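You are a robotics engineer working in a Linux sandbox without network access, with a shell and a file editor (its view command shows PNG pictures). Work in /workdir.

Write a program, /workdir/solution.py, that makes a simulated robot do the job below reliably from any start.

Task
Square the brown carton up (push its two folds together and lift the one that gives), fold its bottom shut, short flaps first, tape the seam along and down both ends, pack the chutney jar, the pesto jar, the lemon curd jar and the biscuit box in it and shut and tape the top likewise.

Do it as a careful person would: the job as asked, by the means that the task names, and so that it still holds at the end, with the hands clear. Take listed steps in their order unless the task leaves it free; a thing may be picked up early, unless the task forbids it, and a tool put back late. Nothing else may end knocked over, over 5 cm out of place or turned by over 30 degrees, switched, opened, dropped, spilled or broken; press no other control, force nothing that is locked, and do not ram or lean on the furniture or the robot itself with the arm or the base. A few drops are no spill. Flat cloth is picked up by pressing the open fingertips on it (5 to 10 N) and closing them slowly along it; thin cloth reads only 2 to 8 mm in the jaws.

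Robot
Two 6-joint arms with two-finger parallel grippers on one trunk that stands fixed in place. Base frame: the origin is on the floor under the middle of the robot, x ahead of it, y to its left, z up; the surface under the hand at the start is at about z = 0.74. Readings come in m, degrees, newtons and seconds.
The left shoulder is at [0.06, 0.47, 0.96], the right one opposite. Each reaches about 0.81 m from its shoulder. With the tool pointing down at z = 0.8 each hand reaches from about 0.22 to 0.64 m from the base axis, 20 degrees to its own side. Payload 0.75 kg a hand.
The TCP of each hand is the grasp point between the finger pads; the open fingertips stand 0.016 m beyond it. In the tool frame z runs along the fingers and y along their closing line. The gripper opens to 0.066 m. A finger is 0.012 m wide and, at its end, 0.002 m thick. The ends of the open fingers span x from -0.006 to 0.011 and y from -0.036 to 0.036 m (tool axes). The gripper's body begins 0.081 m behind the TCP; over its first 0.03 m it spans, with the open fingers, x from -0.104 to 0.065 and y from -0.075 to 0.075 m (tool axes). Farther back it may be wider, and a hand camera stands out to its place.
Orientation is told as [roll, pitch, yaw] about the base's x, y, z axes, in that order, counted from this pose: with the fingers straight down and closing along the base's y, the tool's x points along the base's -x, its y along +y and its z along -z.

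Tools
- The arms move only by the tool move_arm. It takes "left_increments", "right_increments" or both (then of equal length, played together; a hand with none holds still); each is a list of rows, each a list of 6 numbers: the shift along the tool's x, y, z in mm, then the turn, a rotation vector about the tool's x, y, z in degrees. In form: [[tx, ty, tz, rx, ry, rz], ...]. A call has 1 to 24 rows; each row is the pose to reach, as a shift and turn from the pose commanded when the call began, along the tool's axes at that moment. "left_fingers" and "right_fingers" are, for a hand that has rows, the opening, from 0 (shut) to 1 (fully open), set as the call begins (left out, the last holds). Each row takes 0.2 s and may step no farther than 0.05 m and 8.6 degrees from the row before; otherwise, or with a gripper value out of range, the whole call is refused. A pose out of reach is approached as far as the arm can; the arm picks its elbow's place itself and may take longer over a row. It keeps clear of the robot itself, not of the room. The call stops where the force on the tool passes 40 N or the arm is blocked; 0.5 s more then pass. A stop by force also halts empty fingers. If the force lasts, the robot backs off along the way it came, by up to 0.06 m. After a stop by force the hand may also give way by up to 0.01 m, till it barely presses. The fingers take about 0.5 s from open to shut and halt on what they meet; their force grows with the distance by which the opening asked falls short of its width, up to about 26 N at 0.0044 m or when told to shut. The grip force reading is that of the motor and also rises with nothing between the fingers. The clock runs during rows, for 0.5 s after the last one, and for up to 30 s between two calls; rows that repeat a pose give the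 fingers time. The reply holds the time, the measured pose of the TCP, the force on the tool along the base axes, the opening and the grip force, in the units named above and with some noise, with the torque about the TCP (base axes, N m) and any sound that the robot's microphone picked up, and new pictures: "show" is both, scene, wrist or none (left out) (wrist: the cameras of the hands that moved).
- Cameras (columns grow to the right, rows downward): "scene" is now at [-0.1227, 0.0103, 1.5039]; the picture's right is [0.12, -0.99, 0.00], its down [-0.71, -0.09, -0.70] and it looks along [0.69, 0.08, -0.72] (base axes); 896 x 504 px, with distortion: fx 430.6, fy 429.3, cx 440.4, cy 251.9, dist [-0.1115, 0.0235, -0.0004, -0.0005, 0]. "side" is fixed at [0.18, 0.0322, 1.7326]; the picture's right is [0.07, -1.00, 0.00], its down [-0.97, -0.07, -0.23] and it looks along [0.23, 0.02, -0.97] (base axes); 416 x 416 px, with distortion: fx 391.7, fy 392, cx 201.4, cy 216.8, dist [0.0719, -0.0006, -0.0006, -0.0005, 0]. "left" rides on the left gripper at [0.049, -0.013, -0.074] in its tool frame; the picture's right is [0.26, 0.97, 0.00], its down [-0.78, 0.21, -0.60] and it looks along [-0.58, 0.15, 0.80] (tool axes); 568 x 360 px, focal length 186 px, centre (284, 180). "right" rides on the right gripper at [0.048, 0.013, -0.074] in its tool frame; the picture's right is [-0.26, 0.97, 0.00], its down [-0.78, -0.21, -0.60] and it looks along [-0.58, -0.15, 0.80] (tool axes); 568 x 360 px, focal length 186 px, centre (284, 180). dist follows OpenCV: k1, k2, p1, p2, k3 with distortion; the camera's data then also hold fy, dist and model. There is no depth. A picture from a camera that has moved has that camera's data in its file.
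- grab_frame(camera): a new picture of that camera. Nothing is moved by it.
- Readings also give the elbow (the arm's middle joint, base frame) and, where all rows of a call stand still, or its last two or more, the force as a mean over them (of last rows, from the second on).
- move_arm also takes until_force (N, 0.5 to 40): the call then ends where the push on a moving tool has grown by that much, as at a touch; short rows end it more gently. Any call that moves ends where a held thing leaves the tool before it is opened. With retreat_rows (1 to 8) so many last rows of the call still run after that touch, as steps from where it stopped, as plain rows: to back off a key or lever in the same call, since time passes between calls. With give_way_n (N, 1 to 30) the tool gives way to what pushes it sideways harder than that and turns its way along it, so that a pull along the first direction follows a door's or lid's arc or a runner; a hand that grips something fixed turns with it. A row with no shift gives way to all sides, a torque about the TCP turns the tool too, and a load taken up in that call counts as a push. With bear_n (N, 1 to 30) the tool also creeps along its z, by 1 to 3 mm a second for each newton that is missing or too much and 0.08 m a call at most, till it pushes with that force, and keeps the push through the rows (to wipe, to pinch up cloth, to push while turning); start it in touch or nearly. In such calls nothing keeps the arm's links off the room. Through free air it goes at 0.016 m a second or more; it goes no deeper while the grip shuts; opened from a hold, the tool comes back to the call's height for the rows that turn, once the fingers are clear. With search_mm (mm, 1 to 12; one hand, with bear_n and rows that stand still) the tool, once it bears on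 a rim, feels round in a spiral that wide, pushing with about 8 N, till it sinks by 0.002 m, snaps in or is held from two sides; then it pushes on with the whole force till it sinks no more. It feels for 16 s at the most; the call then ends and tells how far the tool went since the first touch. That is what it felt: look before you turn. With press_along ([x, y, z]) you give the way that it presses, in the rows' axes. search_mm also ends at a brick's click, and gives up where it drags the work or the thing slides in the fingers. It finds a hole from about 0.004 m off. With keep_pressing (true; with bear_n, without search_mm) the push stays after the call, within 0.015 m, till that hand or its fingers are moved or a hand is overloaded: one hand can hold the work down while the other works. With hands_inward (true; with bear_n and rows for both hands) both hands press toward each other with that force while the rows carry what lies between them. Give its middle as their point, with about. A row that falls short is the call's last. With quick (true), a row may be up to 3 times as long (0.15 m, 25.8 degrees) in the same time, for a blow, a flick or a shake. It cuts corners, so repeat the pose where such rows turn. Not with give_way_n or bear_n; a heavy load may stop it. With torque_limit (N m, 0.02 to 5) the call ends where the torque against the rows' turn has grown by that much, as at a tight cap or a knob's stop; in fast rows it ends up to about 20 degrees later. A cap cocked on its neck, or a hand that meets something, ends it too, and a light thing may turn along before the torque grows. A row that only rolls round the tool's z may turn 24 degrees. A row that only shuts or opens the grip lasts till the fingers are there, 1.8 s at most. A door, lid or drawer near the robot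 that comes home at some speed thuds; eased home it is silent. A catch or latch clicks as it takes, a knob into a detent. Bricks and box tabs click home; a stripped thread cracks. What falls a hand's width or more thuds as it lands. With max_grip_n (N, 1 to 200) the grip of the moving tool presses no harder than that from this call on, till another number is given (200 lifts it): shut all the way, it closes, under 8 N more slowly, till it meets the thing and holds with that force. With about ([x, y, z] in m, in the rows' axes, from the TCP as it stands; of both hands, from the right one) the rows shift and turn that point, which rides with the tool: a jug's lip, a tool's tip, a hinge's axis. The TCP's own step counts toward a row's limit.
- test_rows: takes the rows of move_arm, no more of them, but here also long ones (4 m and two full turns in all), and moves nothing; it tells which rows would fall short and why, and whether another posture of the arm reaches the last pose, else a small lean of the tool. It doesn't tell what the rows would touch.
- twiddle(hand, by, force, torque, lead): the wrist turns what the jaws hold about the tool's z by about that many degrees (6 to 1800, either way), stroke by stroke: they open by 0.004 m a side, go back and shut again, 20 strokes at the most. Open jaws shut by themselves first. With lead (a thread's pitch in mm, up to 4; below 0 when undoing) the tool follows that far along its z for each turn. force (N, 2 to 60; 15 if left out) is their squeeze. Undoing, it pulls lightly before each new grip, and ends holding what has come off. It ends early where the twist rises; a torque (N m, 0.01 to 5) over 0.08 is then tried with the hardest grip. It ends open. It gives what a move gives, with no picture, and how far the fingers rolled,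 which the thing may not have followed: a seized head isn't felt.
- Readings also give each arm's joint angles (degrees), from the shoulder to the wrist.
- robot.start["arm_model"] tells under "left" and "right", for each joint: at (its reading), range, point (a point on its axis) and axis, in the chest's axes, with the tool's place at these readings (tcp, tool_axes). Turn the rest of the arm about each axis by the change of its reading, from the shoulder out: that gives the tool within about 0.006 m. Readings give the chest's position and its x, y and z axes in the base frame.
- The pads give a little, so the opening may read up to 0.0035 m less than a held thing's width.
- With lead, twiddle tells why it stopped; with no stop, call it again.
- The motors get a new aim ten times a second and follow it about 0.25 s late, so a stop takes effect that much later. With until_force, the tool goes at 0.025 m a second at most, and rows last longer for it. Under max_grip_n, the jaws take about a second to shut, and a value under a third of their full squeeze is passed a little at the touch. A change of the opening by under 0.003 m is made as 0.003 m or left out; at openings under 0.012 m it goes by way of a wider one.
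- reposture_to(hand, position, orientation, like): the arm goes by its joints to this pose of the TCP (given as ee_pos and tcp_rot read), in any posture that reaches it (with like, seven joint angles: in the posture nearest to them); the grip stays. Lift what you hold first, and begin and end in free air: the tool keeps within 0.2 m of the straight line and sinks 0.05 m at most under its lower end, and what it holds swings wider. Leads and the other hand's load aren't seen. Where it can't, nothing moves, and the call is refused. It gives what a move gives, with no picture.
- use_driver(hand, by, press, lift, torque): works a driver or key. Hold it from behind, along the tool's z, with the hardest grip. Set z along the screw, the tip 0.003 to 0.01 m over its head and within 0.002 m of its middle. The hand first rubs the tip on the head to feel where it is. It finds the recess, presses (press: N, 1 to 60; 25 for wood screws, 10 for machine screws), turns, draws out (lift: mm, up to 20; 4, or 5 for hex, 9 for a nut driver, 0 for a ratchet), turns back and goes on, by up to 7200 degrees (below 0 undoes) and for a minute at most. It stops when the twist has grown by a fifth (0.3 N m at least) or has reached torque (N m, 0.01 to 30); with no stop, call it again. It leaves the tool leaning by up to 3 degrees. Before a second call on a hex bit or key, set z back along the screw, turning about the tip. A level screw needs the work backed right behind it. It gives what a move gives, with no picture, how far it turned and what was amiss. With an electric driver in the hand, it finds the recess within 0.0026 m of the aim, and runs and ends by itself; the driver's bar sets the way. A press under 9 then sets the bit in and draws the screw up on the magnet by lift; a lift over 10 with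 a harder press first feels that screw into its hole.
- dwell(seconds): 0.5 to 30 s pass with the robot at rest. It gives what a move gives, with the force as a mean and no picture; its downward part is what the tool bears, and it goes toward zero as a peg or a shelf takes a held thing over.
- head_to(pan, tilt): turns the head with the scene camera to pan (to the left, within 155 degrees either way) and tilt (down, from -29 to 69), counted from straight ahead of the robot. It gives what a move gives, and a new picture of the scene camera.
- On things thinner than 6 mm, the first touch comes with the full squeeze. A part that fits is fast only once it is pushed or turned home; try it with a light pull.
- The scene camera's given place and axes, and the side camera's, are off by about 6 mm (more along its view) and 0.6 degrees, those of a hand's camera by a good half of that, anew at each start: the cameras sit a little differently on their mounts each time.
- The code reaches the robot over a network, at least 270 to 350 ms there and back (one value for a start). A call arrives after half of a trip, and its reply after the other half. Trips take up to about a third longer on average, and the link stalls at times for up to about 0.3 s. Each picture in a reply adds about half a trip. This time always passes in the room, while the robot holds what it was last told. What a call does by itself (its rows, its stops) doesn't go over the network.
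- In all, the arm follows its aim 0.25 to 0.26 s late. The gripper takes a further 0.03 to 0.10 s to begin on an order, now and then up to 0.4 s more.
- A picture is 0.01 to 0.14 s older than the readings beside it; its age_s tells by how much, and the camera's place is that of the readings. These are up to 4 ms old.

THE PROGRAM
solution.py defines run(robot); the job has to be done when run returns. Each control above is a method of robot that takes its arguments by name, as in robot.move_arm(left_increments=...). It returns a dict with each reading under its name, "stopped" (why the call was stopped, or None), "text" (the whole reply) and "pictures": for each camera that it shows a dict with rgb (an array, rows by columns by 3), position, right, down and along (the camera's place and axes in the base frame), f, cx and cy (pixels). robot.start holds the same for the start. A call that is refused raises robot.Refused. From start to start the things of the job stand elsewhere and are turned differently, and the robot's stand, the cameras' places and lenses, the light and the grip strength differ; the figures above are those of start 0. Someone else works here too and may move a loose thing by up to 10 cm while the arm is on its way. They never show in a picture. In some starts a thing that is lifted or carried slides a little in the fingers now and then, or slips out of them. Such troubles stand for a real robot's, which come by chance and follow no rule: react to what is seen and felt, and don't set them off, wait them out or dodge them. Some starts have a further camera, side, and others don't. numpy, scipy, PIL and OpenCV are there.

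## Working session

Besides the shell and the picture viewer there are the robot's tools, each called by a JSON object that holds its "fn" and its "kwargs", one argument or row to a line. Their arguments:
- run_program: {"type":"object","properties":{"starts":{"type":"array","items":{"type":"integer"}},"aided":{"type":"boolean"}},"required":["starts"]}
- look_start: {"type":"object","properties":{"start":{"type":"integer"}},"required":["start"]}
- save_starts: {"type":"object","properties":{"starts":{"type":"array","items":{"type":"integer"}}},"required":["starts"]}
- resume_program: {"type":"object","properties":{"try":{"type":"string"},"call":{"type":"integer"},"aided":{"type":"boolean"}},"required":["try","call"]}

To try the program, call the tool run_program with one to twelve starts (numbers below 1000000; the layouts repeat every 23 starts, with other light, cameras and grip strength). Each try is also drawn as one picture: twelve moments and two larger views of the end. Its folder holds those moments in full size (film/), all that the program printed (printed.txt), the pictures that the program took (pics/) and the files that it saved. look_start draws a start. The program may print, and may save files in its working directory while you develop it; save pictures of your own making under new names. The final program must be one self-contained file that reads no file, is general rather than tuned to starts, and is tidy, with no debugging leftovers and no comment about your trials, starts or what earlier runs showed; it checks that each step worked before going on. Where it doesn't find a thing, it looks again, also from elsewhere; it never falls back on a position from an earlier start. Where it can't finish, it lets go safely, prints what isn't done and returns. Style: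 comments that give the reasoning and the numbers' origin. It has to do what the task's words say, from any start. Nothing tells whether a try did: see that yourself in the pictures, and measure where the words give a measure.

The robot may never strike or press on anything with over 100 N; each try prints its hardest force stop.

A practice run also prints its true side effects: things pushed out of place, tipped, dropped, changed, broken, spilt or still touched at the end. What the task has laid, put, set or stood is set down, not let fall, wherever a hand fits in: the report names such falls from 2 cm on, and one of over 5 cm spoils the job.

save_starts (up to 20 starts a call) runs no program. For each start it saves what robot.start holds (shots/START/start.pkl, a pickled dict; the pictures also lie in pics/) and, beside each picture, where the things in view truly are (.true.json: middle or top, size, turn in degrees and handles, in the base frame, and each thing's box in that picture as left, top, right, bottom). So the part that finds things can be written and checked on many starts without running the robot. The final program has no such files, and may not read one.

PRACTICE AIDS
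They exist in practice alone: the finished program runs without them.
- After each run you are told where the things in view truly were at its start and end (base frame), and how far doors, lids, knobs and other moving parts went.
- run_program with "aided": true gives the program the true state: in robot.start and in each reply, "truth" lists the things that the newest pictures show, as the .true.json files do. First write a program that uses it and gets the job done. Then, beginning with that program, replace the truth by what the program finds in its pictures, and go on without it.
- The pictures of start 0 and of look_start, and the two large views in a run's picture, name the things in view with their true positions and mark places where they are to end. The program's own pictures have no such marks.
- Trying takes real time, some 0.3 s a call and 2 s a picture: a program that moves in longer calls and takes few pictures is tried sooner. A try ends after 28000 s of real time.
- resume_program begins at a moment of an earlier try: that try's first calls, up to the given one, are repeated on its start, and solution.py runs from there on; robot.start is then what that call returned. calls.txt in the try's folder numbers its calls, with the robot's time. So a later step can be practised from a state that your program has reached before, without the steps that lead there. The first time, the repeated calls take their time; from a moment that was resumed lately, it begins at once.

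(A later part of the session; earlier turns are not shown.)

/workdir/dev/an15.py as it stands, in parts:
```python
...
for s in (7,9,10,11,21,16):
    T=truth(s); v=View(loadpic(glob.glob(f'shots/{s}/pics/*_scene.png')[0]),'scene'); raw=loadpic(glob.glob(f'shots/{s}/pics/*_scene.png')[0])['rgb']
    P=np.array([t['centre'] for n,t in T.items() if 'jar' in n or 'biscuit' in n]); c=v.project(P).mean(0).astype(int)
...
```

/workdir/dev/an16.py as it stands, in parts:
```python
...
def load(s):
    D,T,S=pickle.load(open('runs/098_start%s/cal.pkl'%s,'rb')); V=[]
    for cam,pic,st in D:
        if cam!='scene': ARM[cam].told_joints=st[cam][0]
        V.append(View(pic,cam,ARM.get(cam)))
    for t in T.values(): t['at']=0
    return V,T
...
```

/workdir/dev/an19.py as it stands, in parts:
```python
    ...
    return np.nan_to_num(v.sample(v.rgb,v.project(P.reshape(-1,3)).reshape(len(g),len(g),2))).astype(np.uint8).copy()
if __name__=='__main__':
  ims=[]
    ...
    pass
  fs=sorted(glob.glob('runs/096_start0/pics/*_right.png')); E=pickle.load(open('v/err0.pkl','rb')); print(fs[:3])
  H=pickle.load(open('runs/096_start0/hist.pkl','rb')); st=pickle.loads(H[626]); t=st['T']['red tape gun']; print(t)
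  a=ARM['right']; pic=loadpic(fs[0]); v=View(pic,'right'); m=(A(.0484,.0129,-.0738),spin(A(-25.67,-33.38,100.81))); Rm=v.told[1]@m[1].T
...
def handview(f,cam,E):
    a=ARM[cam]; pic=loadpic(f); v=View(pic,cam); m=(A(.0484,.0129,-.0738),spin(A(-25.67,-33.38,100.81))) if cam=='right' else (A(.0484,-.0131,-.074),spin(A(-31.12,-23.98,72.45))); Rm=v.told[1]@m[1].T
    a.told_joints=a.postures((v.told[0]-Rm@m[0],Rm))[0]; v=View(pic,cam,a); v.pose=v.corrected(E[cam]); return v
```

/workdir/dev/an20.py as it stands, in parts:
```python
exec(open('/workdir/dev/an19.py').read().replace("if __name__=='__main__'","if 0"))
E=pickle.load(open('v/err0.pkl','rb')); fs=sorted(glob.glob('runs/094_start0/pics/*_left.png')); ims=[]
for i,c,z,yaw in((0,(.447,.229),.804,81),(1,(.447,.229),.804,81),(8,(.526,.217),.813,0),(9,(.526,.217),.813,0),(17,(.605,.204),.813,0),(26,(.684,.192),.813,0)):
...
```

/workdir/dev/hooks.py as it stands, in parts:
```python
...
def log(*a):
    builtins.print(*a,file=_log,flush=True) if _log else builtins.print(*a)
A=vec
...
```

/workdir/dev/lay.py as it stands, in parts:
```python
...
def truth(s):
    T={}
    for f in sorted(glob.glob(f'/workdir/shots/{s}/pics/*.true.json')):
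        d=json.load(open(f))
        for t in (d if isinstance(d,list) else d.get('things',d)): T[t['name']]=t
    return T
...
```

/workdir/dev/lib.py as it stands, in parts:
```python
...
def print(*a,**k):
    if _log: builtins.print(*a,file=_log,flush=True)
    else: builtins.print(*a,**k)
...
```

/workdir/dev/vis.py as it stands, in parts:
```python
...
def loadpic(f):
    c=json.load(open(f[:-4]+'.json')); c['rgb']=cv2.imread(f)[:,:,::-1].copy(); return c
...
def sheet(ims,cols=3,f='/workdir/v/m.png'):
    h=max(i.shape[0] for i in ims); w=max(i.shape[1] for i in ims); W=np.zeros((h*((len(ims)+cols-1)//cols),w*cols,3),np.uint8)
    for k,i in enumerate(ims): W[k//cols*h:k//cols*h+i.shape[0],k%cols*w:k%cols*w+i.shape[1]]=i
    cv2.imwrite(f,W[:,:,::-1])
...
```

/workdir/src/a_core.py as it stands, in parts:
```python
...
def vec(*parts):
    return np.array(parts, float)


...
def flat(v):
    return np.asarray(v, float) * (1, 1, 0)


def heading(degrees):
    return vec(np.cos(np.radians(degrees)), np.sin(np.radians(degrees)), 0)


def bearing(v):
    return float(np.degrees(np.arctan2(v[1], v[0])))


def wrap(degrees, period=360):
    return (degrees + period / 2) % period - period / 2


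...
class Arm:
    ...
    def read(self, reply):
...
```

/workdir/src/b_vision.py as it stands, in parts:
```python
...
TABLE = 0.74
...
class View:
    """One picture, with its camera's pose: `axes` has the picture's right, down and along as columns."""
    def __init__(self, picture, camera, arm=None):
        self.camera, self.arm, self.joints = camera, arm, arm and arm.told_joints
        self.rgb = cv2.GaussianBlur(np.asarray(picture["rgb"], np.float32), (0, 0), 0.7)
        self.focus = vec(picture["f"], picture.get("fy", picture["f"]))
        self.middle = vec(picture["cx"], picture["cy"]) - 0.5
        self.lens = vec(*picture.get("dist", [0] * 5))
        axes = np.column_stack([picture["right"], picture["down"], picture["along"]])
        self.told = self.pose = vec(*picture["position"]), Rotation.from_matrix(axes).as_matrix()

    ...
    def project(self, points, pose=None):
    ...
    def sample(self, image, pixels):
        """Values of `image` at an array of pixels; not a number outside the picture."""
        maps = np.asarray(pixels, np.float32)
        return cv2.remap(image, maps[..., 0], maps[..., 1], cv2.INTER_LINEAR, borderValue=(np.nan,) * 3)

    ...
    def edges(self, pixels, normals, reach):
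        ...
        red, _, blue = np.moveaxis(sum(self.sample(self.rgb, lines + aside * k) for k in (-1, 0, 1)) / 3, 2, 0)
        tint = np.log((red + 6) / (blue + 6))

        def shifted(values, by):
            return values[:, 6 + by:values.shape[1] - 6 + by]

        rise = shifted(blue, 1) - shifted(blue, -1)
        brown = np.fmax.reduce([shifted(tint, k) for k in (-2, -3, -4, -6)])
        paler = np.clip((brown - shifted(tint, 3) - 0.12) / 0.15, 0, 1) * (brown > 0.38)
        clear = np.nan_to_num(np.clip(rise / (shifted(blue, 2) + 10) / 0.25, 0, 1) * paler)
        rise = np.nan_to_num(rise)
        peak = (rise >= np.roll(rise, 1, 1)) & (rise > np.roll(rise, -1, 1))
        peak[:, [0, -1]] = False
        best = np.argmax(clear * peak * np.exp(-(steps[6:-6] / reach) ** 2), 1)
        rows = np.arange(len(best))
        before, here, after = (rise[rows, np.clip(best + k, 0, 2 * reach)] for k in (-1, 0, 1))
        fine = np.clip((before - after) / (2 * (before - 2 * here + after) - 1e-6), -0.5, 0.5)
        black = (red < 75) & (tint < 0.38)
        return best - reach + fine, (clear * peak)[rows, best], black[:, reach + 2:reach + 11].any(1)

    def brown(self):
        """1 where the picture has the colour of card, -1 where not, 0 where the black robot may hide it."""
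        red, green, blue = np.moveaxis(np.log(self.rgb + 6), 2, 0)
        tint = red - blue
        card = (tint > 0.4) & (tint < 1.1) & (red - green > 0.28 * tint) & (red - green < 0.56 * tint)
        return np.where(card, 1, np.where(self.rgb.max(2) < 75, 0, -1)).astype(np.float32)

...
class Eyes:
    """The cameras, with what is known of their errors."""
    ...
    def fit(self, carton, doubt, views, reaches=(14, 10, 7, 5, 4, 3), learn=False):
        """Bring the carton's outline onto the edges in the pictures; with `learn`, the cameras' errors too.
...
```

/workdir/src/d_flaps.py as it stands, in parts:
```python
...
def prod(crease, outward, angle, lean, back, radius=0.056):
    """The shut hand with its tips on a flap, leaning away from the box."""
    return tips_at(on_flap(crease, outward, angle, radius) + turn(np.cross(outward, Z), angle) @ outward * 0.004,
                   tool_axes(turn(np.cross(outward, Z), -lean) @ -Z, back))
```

View /workdir/v/m.png

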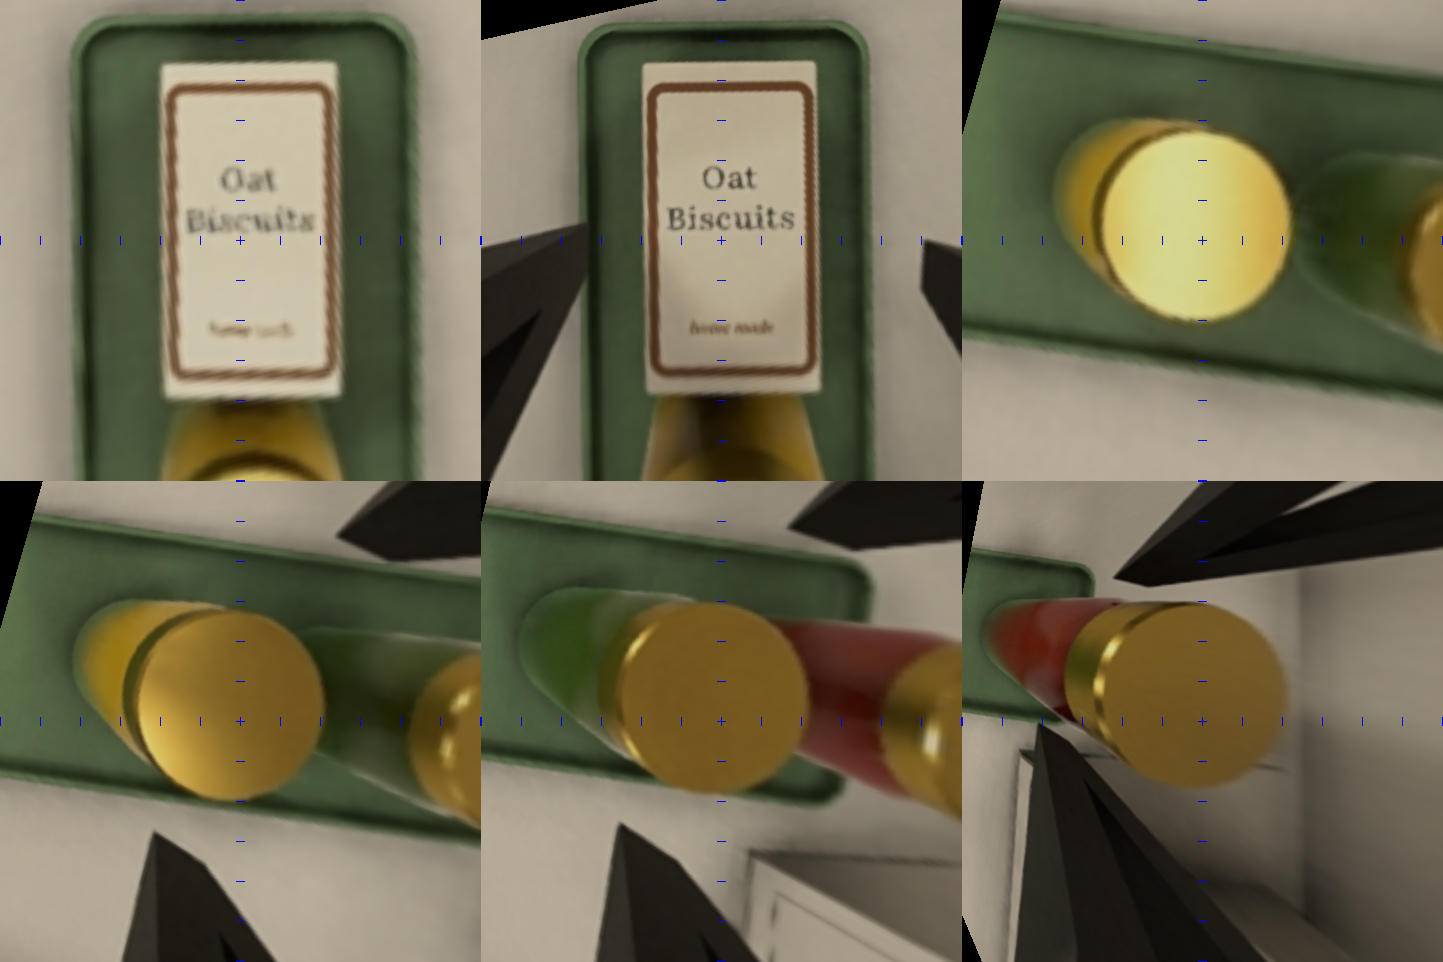

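```bash
cd /workdir
cat > src/b_vision2.py <<'E'


# ----------------------------------------------------------------------------
# The other things.  Each is sought in a plan: the picture as it would fall on the level of the thing's top.
# ----------------------------------------------------------------------------
TRAY_FLOOR = TABLE + 0.004
JAR = vec(0.052, 0.069)  # width between the jaws, height
BISCUITS = vec(0.045, 0.06)


class Plan:
    """A square of `half` metres around `centre` at 1 mm a pixel; rows run along x, columns along y."""

    def __init__(self, view, centre, half):
        self.half = round(half * 1000)
        self.centre = centre
        cells = np.indices((2 * self.half + 1,) * 2).reshape(2, -1).T
        pixels = view.project(self.point(cells)).reshape(2 * self.half + 1, -1, 2)
        self.log = np.log(np.nan_to_num(view.sample(view.rgb, pixels)) + 6)
        self.red, self.green, self.blue = np.moveaxis(self.log, 2, 0)

    def point(self, cells):
        return self.centre + (np.asarray(cells) - self.half) / 1000 @ np.eye(3)[:2]

    def blobs(self, mask, least):
        """Middle, long direction, length and width of each patch of at least `least` square millimetres."""
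        labels, count = ndimage.label(cv2.morphologyEx(mask.astype(np.uint8), cv2.MORPH_OPEN, np.ones((3, 3))))
        for label in 1 + np.flatnonzero(np.bincount(labels.ravel(), minlength=count + 1)[1:] >= least):
            points = self.point(np.argwhere(labels == label))
            way = np.linalg.eigh(np.cov(points.T))[1][:, 2]
            across = np.cross(Z, way)
            ends = np.percentile(points @ np.column_stack([way, across]), (0.5, 99.5), axis=0)
            yield way * ends[:, 0].mean() + across * ends[:, 1].mean() + Z * self.centre[2], way, *(ends[1] - ends[0])


def best_cell(score):
    return np.array(np.unravel_index(score.argmax(), score.shape))


def find_jars(view, around, half):
    """The middles of the lids: smooth golden discs of 24 mm radius with an edge all round."""
    plan = Plan(view, flat(around) + Z * (TRAY_FLOOR + JAR[1]), half)
    smooth = cv2.GaussianBlur(plan.log, (0, 0), 1)
    slope = np.sqrt(sum(np.gradient(smooth, axis=axis) ** 2 for axis in (0, 1)).sum(2))
    edge = slope / (slope + 0.06)
    tint, orange = plan.red - plan.blue, plan.red - plan.green
    gold = (tint > 0.4) & (orange > 0) & (orange < 0.33 * tint)
    radius = np.hypot(*np.indices((61, 61)) - 30)

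    def mean(values, where):
        return cv2.filter2D(values.astype(np.float32), -1, where / where.sum())

    score = (mean(edge, abs(radius - 24) < 1) - mean(edge, radius < 19)) * mean(gold, radius < 20) ** 2
    found = []
    while score.max() > 0.25:
        cell = best_cell(score)
        found.append(plan.point(cell))
        cv2.circle(score, cell[::-1].tolist(), 45, 0, -1)
    return found


def find_biscuits(view, around, half):
    """Middle and long direction of the biscuit box's top: pale, with a dark frame of 39 by 72 mm."""
    plan = Plan(view, flat(around) + Z * (TRAY_FLOOR + BISCUITS[1]), half)
    pale = (plan.red - plan.blue < 0.45) & (plan.red >= plan.green - 0.05)
    layers = np.dstack([plan.blue, pale]).astype(np.float32)

    def match(yaw):
        turning = cv2.getRotationMatrix2D((plan.half,) * 2, -yaw, 1)
        blue, white = np.moveaxis(cv2.warpAffine(layers, turning, layers.shape[:2]), 2, 0)
        steps = []
        for axis, size, frame in ((0, (30, 3), 36), (1, (3, 62), 19)):
            line = cv2.blur(blue, size)
            steps += [np.roll(line, sign * (frame - 5), axis) - np.roll(line, sign * frame, axis) for sign in (1, -1)]
        score = np.prod(np.clip(steps, 0, None), 0) ** 0.25 * cv2.blur(white, (29, 61)) ** 2
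        cell = best_cell(score)
        return score.max(), yaw, (cv2.invertAffineTransform(turning) @ (*cell[::-1], 1))[::-1]

    rough = max(map(match, range(-90, 90, 6)), key=lambda entry: entry[0])[1]
    score, yaw, cell = max(map(match, range(rough - 4, rough + 5)), key=lambda entry: entry[0])
    return [(plan.point(cell), heading(yaw))] if score > 0.17 else []


def find_tray(view):
    """Points round the rim of the green tray."""
    plan = Plan(view, vec(0.5, 0.15, TABLE + 0.01), 0.36)
    green = (plan.green - plan.red > 0.1) & (plan.green - plan.blue > 0.1)
    cells = np.argwhere(cv2.morphologyEx(green.astype(np.uint8), cv2.MORPH_OPEN, np.ones((5, 5))))
    return rim(plan.point(cv2.boxPoints(cv2.minAreaRect(cells.astype(np.float32))))) if len(cells) > 3000 else None


def rim(corners):
    return np.vstack([np.linspace(a, b, 20) for a, b in zip(corners, np.roll(corners, 1, 0))])


def find_gun(view, around, half):
    """The front end of the tape gun's red handle (21 by 131 mm) and the way from there to its nose.

    The roll's red hub tells which end is the front.  From afar the handle's flank shows too, so it is
    sought at half its height; from close above, at its top.
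    """
    plan = Plan(view, flat(around) + Z * (TABLE + (0.04 if view.arm else 0.029)), half)
    blobs = list(plan.blobs((plan.red - plan.green > 0.33) & (plan.green - plan.blue < 0.5 * (plan.red - plan.green)), 600))
    for (middle, way, length, width), (hub, *_) in itertools.permutations(blobs, 2):
        if 0.11 < length < 0.175 and width < 0.05 and 0.08 < abs((hub - middle) @ way) < 0.17:
            way = way * np.sign((hub - middle) @ way)
            return middle + way * (length / 2 if view.arm else 0.066), way
    return None


def find_table_edge(view):
    """How far ahead the table begins: coming toward the robot, the first darkening right across it."""
    plan = Plan(view, vec(0.25, -0.1, TABLE), 0.3)
    pale = np.where(plan.red - plan.blue < 0.38, plan.blue, np.nan)
    drop = np.nanmedian(pale[8:] - plan.blue[:-8], axis=1)[230:380]
    return plan.point((234 + np.flatnonzero(drop > 0.2).max(initial=0), 0))[0]
E
cat > dev/an21.py <<'E'
exec(open('/workdir/dev/an19.py').read().replace("if __name__=='__main__'","if 0"))
sys.path.insert(0,'dev'); from lay import truth
np.set_printoptions(precision=0)
for s in range(23):
    T=truth(s); v=View(loadpic(glob.glob(f'shots/{s}/pics/*_scene.png')[0]),'scene'); t0=time.time()
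    J=np.array([t['centre'] for n,t in T.items() if 'jar' in n]); B=T['biscuit box']; G=T.get('red tape gun')
    j=find_jars(v,A(.5,.15,0),.3); b=find_biscuits(v,A(.5,.15,0),.3); g=find_gun(v,A(.5,-.45,0),.35); tr=find_tray(v)
    near=lambda p:(p-J[np.linalg.norm((J-p)[:,:2],axis=1).argmin()])[:2]*1000
    print(s,'J',*[near(p) for p in j],'B',*[((p-B['centre'])[:2]*1000,round(wrap(bearing(d)-B['yaw']-90,180))) for p,d in b],'G',g and (g[0][:2]*1000,round(bearing(g[1]))),G and ((g[0]+g[1]*.018+np.cross(Z,g[1])*.018-G['centre'])[:2]*1000,G['yaw']) if g else '','T %.2f %.2f'%(np.linalg.norm(tr[0]-tr[19]),np.linalg.norm(tr[20]-tr[39])),'E %.3f'%find_table_edge(v),'%.1f'%(time.time()-t0))
E=pickle.load(open('v/err0.pkl','rb')); fs=sorted(glob.glob('runs/094_start0/pics/*_left.png'))
for i,c in((0,(.447,.229)),(1,(.447,.229)),(8,(.526,.217)),(9,(.526,.217)),(16,(.605,.204)),(17,(.605,.204)),(25,(.684,.192)),(26,(.684,.192))):
    v=handview(fs[i],'left',E); c=A(*c,0); print(i,[(p-c)[:2]*1000 for p in find_jars(v,c,.13)],[((p-c)[:2]*1000,bearing(d)) for p,d in find_biscuits(v,c,.13)])
print(find_gun(handview('runs/096_start0/pics/712_right.png','right',E),A(.5,-.5,0),.2))
E
python3 dev/an21.py 2>&1 | sed 's/array//g'
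```

```text
numpy/lib/_nanfunctions_impl.py:1216: RuntimeWarning: All-NaN slice encountered
  return fnb._ureduce(a, func=_nanmedian, keepdims=keepdims,
0 J [-1.  3.] [3. 3.] [-1.  0.] B (([ 321., -326.]), 18) G (([ 513., -500.]), -15) None T 0.11 0.34 E 0.227 0.9
1 J [-11.   1.] [-13.  -0.] [-6.  2.] [-170.  201.] B (([  80., -316.]), 76) G (([ 455., -509.]), -10) None T 0.33 0.11 E 0.248 0.7
2 J [4. 3.] [7. 3.] [ 4. -3.] B (([140.,  29.]), -15) G None  T 0.31 0.11 E 0.251 0.7
3 J [6. 2.] [5. 2.] [5. 3.] B (([-96., 260.]), 32) G None  T 0.11 0.34 E 0.256 0.8
4 J [10.  2.] [10.  4.] [11.  3.] B (([321., 214.]), 82) G (([ 452., -523.]), -2) None T 0.11 0.34 E 0.256 0.8
5 J [10. -2.] [12. -1.] B (([366., 175.]), 68) G (([ 384., -440.]), -9) None T 0.34 0.10 E 0.235 0.7
6 J [9. 3.] [8. 2.] [7. 3.] B (([  29., -266.]), -10) G None  T 0.60 0.28 E 0.306 0.7
7 J [-1.  4.] [-2.  5.] [-1.  5.] [-102.  182.] B (([-127., -302.]), -15) G (([ 468., -513.]), -9) None T 0.34 0.10 E 0.296 0.7
8 J [ 1. -5.] [ 1. -3.] [ 1. -4.] B (([-358., -341.]), 83) G None  T 0.34 0.10 E 0.251 0.7
9 J [-24.   2.] [-22.   3.] [-27.   4.] B (([  44., -248.]), 54) G None  T 0.33 0.11 E 0.278 0.7
10 J [-14.  -6.] [-19.  -7.] [-16.  -6.] B (([ 124., -188.]), -88) G (([ 585., -603.]), -15) None T 0.33 0.10 E 0.286 0.7
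11 J [-10.   5.] [-8.  6.] [-9.  5.] [-127.  194.] B (([ 440., -280.]), -63) G None  T 0.11 0.34 E 0.217 0.7
12 J [-8. -4.] [-4. -4.] [-2. -5.] B (([ 283., -316.]), 87) G (([ 481., -532.]), -23) None T 0.26 0.10 E 0.252 0.7
13 J [-10.  -8.] [-12.  -7.] [-18. -11.] B (([396., 197.]), -40) G (([ 489., -515.]), -18) None T 0.32 0.10 E 0.242 0.7
14 J [-4. -9.] [-4. -8.] [-3. -9.] B (([159., 206.]), -69) G (([ 507., -505.]), -10) None T 0.10 0.22 E 0.248 0.7
15 J [-14.  -8.] [-16.  -7.] [-12.  -8.] B (([105., 253.]), -86) G (([ 455., -510.]), -2) None T 0.33 0.10 E 0.293 0.7
16 J [-3. -5.] B (([355., 189.]), 75) G None  T 0.10 0.33 E 0.297 0.7
17 J [5. 2.] [4. 3.] [7. 2.] B (([166., 302.]), -66) G None  T 0.11 0.34 E 0.257 0.7
18 J [3. 1.] [0. 1.] [ 1. -0.] B (([ 337., -313.]), 18) G None  T 0.10 0.32 E 0.303 0.7
19 J [-20.  -5.] [-15.  -7.] [-17.  -6.] B (([ 380., -257.]), -62) G (([ 516., -502.]), 1) (([-11.,   2.]), 3.0) T 0.11 0.33 E 0.240 0.7
20 J [ 4. -3.] [ 4. -2.] [-4. -3.] B (([403., 175.]), 52) G (([ 534., -488.]), 0) None T 0.33 0.10 E 0.256 0.7
21 J [-13.  -8.] [-20. -10.] [-14.  -8.] B (([437., 176.]), 87) G None  T 0.10 0.30 E 0.236 0.7
22 J [-13.  -4.] [-14.  -5.] [-12.  -5.] B (([136., 281.]), -90) G None  T 0.33 0.10 E 0.238 0.7
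0 [([77., -8.])] [(([ 97., -83.]), 21.0)]
1 [([74., -8.]), ([ 16., 130.]), ([-36., 130.])] [(([114., -85.]), -85.0)]
8 [([77., -7.]), ([-1.,  4.])] [(([  87., -114.]), -4.0)]
9 [([75., -7.]), ([-2.,  4.])] [(([ 95., -98.]), 79.0)]
16 [([76., -6.]), ([-1.,  6.])] [(([106.,  46.]), 58.00000000000001)]
17 [([-2.,  6.]), ([75., -6.])] [(([95., 33.]), 1.0)]
25 [([-2.,  7.])] [(([  87., -114.]), -4.0)]
26 [([-3.,  7.])] [(([-53., -38.]), 82.0)]
(([ 1., -0.,  1.]), ([ 1., -0., -0.]))
```

```bash
cd /workdir && python3 - <<'E'
p='src/b_vision.py'; s=open(p).read()
s=s.replace('''        self.rgb = cv2.GaussianBlur(np.asarray(picture["rgb"], np.float32), (0, 0), 0.7)
''','''        rgb = cv2.GaussianBlur(np.asarray(picture["rgb"], np.float32), (0, 0), 0.7)
        # Table and walls are nearly white: scaled to a grey of 180, they take out cast and exposure.
        pale = rgb[(rgb[..., 2] > 100) & (rgb[..., 0] < 1.45 * rgb[..., 2])]
        self.rgb = rgb * 180 / (np.median(pale, 0) if len(pale) > 3000 else np.float32((185, 172, 152)))
''')
s=s.replace("(brown > 0.38)","(brown > 0.25)").replace("(tint < 0.38)","(tint < 0.25)").replace("card = (tint > 0.4) & (tint < 1.1) & (red - green > 0.28 * tint) & (red - green < 0.56 * tint)","card = (tint > 0.27) & (tint < 0.9) & (red - green > 0.28 * tint) & (red - green < 0.6 * tint)")
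open(p,'w').write(s)
p='src/b_vision2.py'; s=open(p).read()
s=s.replace("gold = (tint > 0.4) & (orange > 0) & (orange < 0.33 * tint)","gold = (tint > 0.3) & (orange > -0.06) & (orange < 0.33 * tint)")
s=s.replace('''    pale = (plan.red - plan.blue < 0.45) & (plan.red >= plan.green - 0.05)
    layers = np.dstack([plan.blue, pale]).astype(np.float32)
''','''    tint = plan.red - plan.blue
    layers = np.dstack([tint, (tint < 0.25) & (plan.blue > np.log(100))]).astype(np.float32)
''').replace("blue, white = np.moveaxis","brown, white = np.moveaxis").replace("line = cv2.blur(blue, size)","line = cv2.blur(brown, size)").replace("np.roll(line, sign * (frame - 5), axis) - np.roll(line, sign * frame, axis)","np.roll(line, sign * frame, axis) - np.roll(line, sign * (frame - 6), axis)").replace("np.clip(steps, 0, None)","np.clip(steps, 0, 0.3)")
s=s.replace("if score > 0.17 else []","if DBG(score) > 0.04 else []").replace("while score.max() > 0.25","while DBG(score.max()) > 0.2").replace("plan.red - plan.blue < 0.38","plan.red - plan.blue < 0.25").replace("(plan.green - plan.red > 0.1) & (plan.green - plan.blue > 0.1)","(plan.green - plan.red > 0.15) & (plan.green - plan.blue > 0.05)")
s=s.replace("drop = np.nanmedian(pale[8:] - plan.blue[:-8], axis=1)[230:380]","drop = np.nanmedian(pale[238:388] - plan.blue[230:380], axis=1)")
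s+='''SC=[]
def DBG(x): SC.append(round(float(x),2)); return x
'''
open(p,'w').write(s)
E
sed -i "s/,'%.1f'%(time.time()-t0))/,SC); SC.clear()/; s/find_biscuits(v,c,.13)\])/find_biscuits(v,c,.13)],SC); SC.clear()/" dev/an21.py; python3 dev/an21.py 2>&1 | sed 's/array//g; s/[()]//g'
```

```text
0 J [-1.  3.] [3. 3.] [-1.  0.] [-263.  181.] B [0., 1.], 2 G [ 514., -499.], -14 None T 0.11 0.34 E 0.227 [0.5, 0.49, 0.47, 0.24, 0.2, 0.11]
1 J [-11.   1.] [-13.  -0.] [-6.  2.] [-170.  201.] [-45. 173.] B [-103.,  193.], -53 G [ 455., -508.], -10 None T 0.33 0.10 E 0.248 [0.46, 0.46, 0.43, 0.26, 0.21, 0.18, 0.09]
2 J [4. 3.] [7. 3.] [ 4. -3.] [-79. 202.] [-26. 157.] B [143.,  29.], -17 G None  T 0.31 0.11 E 0.251 [0.48, 0.43, 0.27, 0.24, 0.21, 0.14, 0.1]
3 J [6. 2.] [5. 2.] [5. 3.] [-83. 194.] [125. 196.] [ 89. 197.] B [6., 3.], 1 G None  T 0.11 0.34 E 0.256 [0.59, 0.55, 0.53, 0.24, 0.21, 0.2, 0.18, 0.11]
4 J [10.  2.] [10.  4.] [11.  3.] [-66. 176.] [-19. 181.] B [11.,  4.], -1 G [ 452., -522.], -2 None T 0.11 0.34 E 0.256 [0.55, 0.5, 0.49, 0.24, 0.21, 0.16, 0.13]
5 J [10. -2.] [12. -1.] [-220.  158.] [-14. 159.] B [10., -0.], 0 G [ 385., -438.], -8 None T 0.34 0.11 E 0.235 [0.4, 0.39, 0.23, 0.2, 0.19, 0.09]
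6 J [9. 3.] [8. 2.] [7. 3.] [-74. 208.] [-25. 238.] B [-397.,  218.], 34 G None  T 0.60 0.28 E 0.306 [0.47, 0.45, 0.41, 0.25, 0.23, 0.19, 0.1]
7 J [-1.  4.] [-2.  5.] [-1.  5.] [-102.  182.] [-55. 158.] B [-128., -305.], -10 G [ 468., -512.], -9 None T 0.34 0.11 E 0.296 [0.45, 0.4, 0.4, 0.25, 0.2, 0.17, 0.11]
8 J [ 1. -5.] [ 1. -3.] [ 1. -4.] [-54. 180.] B [-373.,  101.], 23 G None  T 0.34 0.11 E 0.251 [0.42, 0.41, 0.39, 0.24, 0.2, 0.09]
9 J [-24.   2.] [-22.   3.] [-27.   4.] [-53. 202.] [-14. 184.] B [ 162., -240.], 84 G [ 474., -561.], -1 None T 0.33 0.11 E 0.278 [0.44, 0.44, 0.42, 0.23, 0.22, 0.18, 0.1]
10 J [-14.  -6.] [-19.  -7.] [-16.  -6.] [-75. 218.] B [-395.,  208.], 41 G [ 586., -601.], -14 None T 0.33 0.10 E 0.286 [0.48, 0.47, 0.44, 0.22, 0.16, 0.1]
11 J [-10.   5.] [-8.  6.] [-9.  5.] [-127.  194.] [ 79. 193.] [-183.  157.] B [-7.,  6.], 0 G None  T 0.11 0.34 E 0.217 [0.61, 0.58, 0.55, 0.27, 0.22, 0.21, 0.19, 0.16]
12 J [-8. -4.] [-4. -4.] [-2. -5.] [-147.  146.] B [232., 213.], -18 G [ 482., -531.], -23 None T 0.30 0.11 E 0.253 [0.48, 0.39, 0.36, 0.2, 0.18, 0.14]
13 J [-10.  -8.] [-12.  -7.] [-17. -10.] [-149.  169.] B [-8., -7.], 0 G [ 491., -513.], -17 None T 0.33 0.11 E 0.242 [0.42, 0.38, 0.31, 0.23, 0.19, 0.09]
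14 J [-4. -9.] [-4. -8.] [-3. -9.] [-46. 174.] B [ 193., -235.], -83 G [ 508., -503.], -10 None T 0.11 0.34 E 0.248 [0.46, 0.41, 0.39, 0.24, 0.2, 0.11]
15 J [-14.  -8.] [-16.  -7.] [-12.  -8.] [-74. 226.] B [-395.,  206.], 24 G [ 456., -510.], -2 None T 0.33 0.10 E 0.293 [0.43, 0.42, 0.41, 0.23, 0.2, 0.07]
16 J [-3. -5.] [-146.  209.] [ -8. -12.] B [240., 247.], -17 G None  T 0.11 0.33 E 0.297 [0.46, 0.23, 0.22, 0.18, 0.12]
17 J [5. 2.] [4. 3.] [7. 2.] [-44. 168.] B [-366., -153.], 77 G None  T 0.11 0.34 E 0.257 [0.45, 0.41, 0.38, 0.21, 0.17, 0.1]
18 J [2. 1.] [0. 1.] [ 1. -0.] [-110.  164.] [ 95. 163.] B [5., 1.], 1 G None  T 0.11 0.34 E 0.303 [0.56, 0.54, 0.54, 0.25, 0.21, 0.18, 0.14]
19 J [-20.  -5.] [-15.  -7.] [-17.  -6.] [-178.  194.] [ 21. 193.] B [-12.,  -5.], 0 G [ 516., -500.], 2 [-12.,   4.], 3.0 T 0.11 0.33 E 0.240 [0.54, 0.51, 0.49, 0.25, 0.2, 0.18, 0.14]
20 J [ 4. -3.] [ 4. -2.] [-4. -3.] [-136.  179.] B [ 6., -0.], 0 G [ 534., -485.], 1 None T 0.33 0.10 E 0.256 [0.48, 0.44, 0.31, 0.22, 0.2, 0.15]
21 J [-13.  -8.] [-20. -10.] [-14.  -8.] [-123.  190.] B [-9., -6.], -1 G None  T 0.11 0.33 E 0.236 [0.46, 0.45, 0.42, 0.24, 0.18, 0.13]
22 J [-13.  -4.] [-14.  -5.] [-11.  -4.] [ 26. 216.] [-96. 221.] B [-15.,  -5.], -1 G None  T 0.33 0.11 E 0.238 [0.42, 0.41, 0.41, 0.25, 0.23, 0.18, 0.07]
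0 [[77., -8.]] [[-2.,  3.], -8.0] [0.53, 0.2, 0.27]
1 [[74., -8.], [ 16., 130.], [-36., 130.]] [[-3.,  3.], -7.0] [0.63, 0.48, 0.35, 0.04, 0.3]
8 [[77., -7.]] [] [0.6, 0.15, 0.03]
9 [[75., -7.], [-2.,  4.]] [[ 53., 113.], -5.0] [0.64, 0.5, 0.04, 0.07]
16 [[76., -6.], [-1.,  6.]] [[ 95., -62.], 73.0] [0.68, 0.54, 0.0, 0.04]
17 [[-2.,  6.], [75., -6.]] [[ 87., -66.], -53.0] [0.68, 0.62, 0.0, 0.08]
25 [[-2.,  7.]] [[48., 33.], 0.0] [0.7, 0.0, 0.05]
26 [[-3.,  7.]] [] [0.64, 0.0, 0.03]
[ 1., -0.,  1.], [ 1., -0.,  0.]
```

```bash
cd /workdir && cat > dev/an22.py <<'E'
exec(open('/workdir/dev/vis.py').read())
sys.path.insert(0,'dev'); from lay import truth
a=[];b=[]
for s in (1,2,6,7,9,10,15,17):
    T=truth(s); v=View(loadpic(glob.glob(f'shots/{s}/pics/*_scene.png')[0]),'scene')
    p=Plan(v,flat(A(*T['biscuit box']['centre']))+Z*.804,.065); a.append(cv2.resize((np.exp(p.log)-6).clip(0,255).astype(np.uint8)[::-1,::-1],(190,190)))
for s in (2,3,6,8,11,16,21,22):
    v=View(loadpic(glob.glob(f'shots/{s}/pics/*_scene.png')[0]),'scene'); plan=p=Plan(v,A(.5,-.5,.769),.19); im=(np.exp(p.log)-6).clip(0,255).astype(np.uint8)
    m=(plan.red - plan.green > 0.33) & (plan.green - plan.blue < 0.5 * (plan.red - plan.green)); im[m&~ndimage.binary_erosion(m,iterations=2)]=(0,0,255); b.append(cv2.resize(im[::-1,::-1],(190,190)))
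    print(s,[(round(l,3),round(w,3)) for _,_,l,w in p.blobs(m,600)])
sheet(a+b,8)
E
python3 dev/an22.py | sed 's/np.float64//g'
```

```text
2 [((0.146), (0.053)), ((0.07), (0.068))]
3 [((0.148), (0.056)), ((0.07), (0.069))]
6 [((0.144), (0.062)), ((0.074), (0.07))]
8 [((0.134), (0.056)), ((0.069), (0.068))]
11 [((0.134), (0.059)), ((0.07), (0.067))]
16 [((0.139), (0.053)), ((0.069), (0.067))]
21 [((0.133), (0.054)), ((0.067), (0.064))]
22 [((0.144), (0.051)), ((0.068), (0.066))]
```

View /workdir/v/m.png

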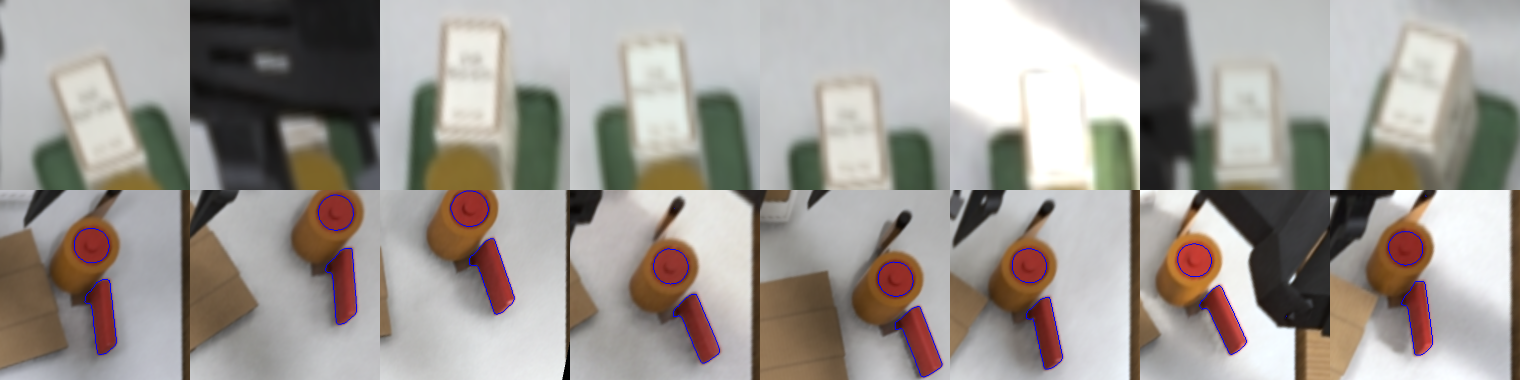

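```bash
cd /workdir && python3 - <<'E'
p='src/b_vision2.py'; s=open(p).read()
s=s.replace("gold = (tint > 0.3) & (orange > -0.06) & (orange < 0.33 * tint)","gold = (tint > 0.2) & (orange > -0.12) & (orange < 0.33 * tint)")
s=s.replace("where / where.sum())","where / where.sum(), borderType=cv2.BORDER_CONSTANT)").replace("DBG(score.max()) > 0.2","DBG(score.max()) > 0.33").replace("DBG(score) > 0.04","DBG(score) > 0.14")
s=s.replace("width < 0.05 and","width < 0.07 and")
s=s.replace('''    cells = np.argwhere(cv2.morphologyEx(green.astype(np.uint8), cv2.MORPH_OPEN, np.ones((5, 5))))
    return rim(plan.point(cv2.boxPoints(cv2.minAreaRect(cells.astype(np.float32))))) if len(cells) > 3000 else None
''','''    green = ndimage.binary_opening(green, iterations=2)
    labels = ndimage.label(ndimage.maximum_filter(green, 61))[0] * green  # what stands on it cuts it in pieces
    cells = np.argwhere(labels == 1 + np.bincount(labels.ravel(), minlength=2)[1:].argmax())
    return rim(plan.point(cv2.boxPoints(cv2.minAreaRect(cells.astype(np.float32))))) if len(cells) > 3000 else None
''')
open(p,'w').write(s)
E
sed -i 's/print(find_gun(handview/np.set_printoptions(precision=3); print(find_gun(handview/' dev/an21.py; python3 dev/an21.py 2>&1 | sed 's/array//g; s/[()]//g; s/J .* B/B/' | cut -c1-120
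```

```text
0 B G [ 514., -499.], -14 None T 0.11 0.34 E 0.227 [0.5, 0.49, 0.47, 0.24, 0.11]
1 B G [ 455., -508.], -10 None T 0.33 0.10 E 0.248 [0.46, 0.46, 0.43, 0.26, 0.09]
2 B G [ 501., -506.], 5 None T 0.31 0.11 E 0.251 [0.48, 0.43, 0.27, 0.1]
3 B G [ 563., -610.], 3 None T 0.11 0.34 E 0.256 [0.59, 0.55, 0.53, 0.24, 0.11]
4 B G [ 452., -522.], -2 None T 0.11 0.34 E 0.256 [0.55, 0.5, 0.49, 0.24, 0.13]
5 B G [ 385., -438.], -8 None T 0.34 0.11 E 0.235 [0.4, 0.39, 0.23, 0.09]
6 B G [ 578., -513.], 18 None T 0.11 0.35 E 0.306 [0.47, 0.45, 0.41, 0.25, 0.1]
7 B G [ 468., -512.], -9 None T 0.34 0.11 E 0.296 [0.45, 0.4, 0.4, 0.25, 0.11]
8 B G [ 471., -537.], 23 None T 0.34 0.11 E 0.251 [0.42, 0.41, 0.39, 0.24, 0.09]
9 B G [ 474., -561.], -1 None T 0.33 0.11 E 0.278 [0.44, 0.44, 0.42, 0.23, 0.1]
10 B G [ 586., -601.], -14 None T 0.33 0.10 E 0.286 [0.48, 0.47, 0.44, 0.22, 0.1]
11 B [-7.,  6.], 0 G [ 446., -603.], 21 None T 0.11 0.34 E 0.217 [0.61, 0.58, 0.55, 0.27, 0.16]
12 B [232., 213.], -18 G [ 482., -531.], -23 None T 0.30 0.11 E 0.253 [0.48, 0.39, 0.36, 0.2, 0.14]
13 B G [ 491., -513.], -17 None T 0.33 0.11 E 0.242 [0.42, 0.38, 0.31, 0.09]
14 B G [ 508., -503.], -10 None T 0.11 0.34 E 0.248 [0.46, 0.41, 0.39, 0.24, 0.11]
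15 B G [ 456., -510.], -2 None T 0.33 0.10 E 0.293 [0.43, 0.42, 0.41, 0.23, 0.07]
16 B G [ 467., -485.], 12 [-6.,  5.], 12.0 T 0.11 0.33 E 0.297 [0.46, 0.23, 0.12]
17 B G [ 456., -512.], 8 None T 0.11 0.34 E 0.257 [0.45, 0.41, 0.38, 0.21, 0.1]
18 B G [ 521., -618.], 14 None T 0.11 0.34 E 0.303 [0.56, 0.54, 0.54, 0.25, 0.14]
19 B [-12.,  -5.], 0 G [ 516., -500.], 2 [-12.,   4.], 3.0 T 0.11 0.33 E 0.240 [0.54, 0.51, 0.49, 0.25, 0.14]
20 B [ 6., -0.], 0 G [ 534., -485.], 1 None T 0.33 0.10 E 0.256 [0.48, 0.44, 0.32, 0.15]
21 B G [ 487., -448.], 25 None T 0.11 0.33 E 0.236 [0.46, 0.45, 0.42, 0.24, 0.13]
22 B G [ 498., -478.], 6 None T 0.33 0.11 E 0.238 [0.42, 0.41, 0.41, 0.25, 0.07]
0 [[77., -8.]] [[-2.,  3.], -8.0] [0.53, 0.05, 0.27]
1 [[74., -8.]] [[-3.,  3.], -7.0] [0.63, 0.14, 0.3]
8 [[77., -7.], [-1.,  4.]] [] [0.6, 0.4, 0.01, 0.03]
9 [[75., -7.], [-2.,  4.]] [] [0.64, 0.5, 0.03, 0.07]
16 [[76., -6.], [-1.,  6.]] [] [0.68, 0.54, 0.0, 0.04]
17 [[-2.,  6.], [75., -6.]] [] [0.68, 0.62, 0.0, 0.08]
25 [[-2.,  7.]] [] [0.7, 0.0, 0.05]
26 [[-3.,  7.]] [] [0.64, 0.01, 0.03]
[ 0.512, -0.498,  0.78 ], [ 0.981, -0.192,  0.   ]
```

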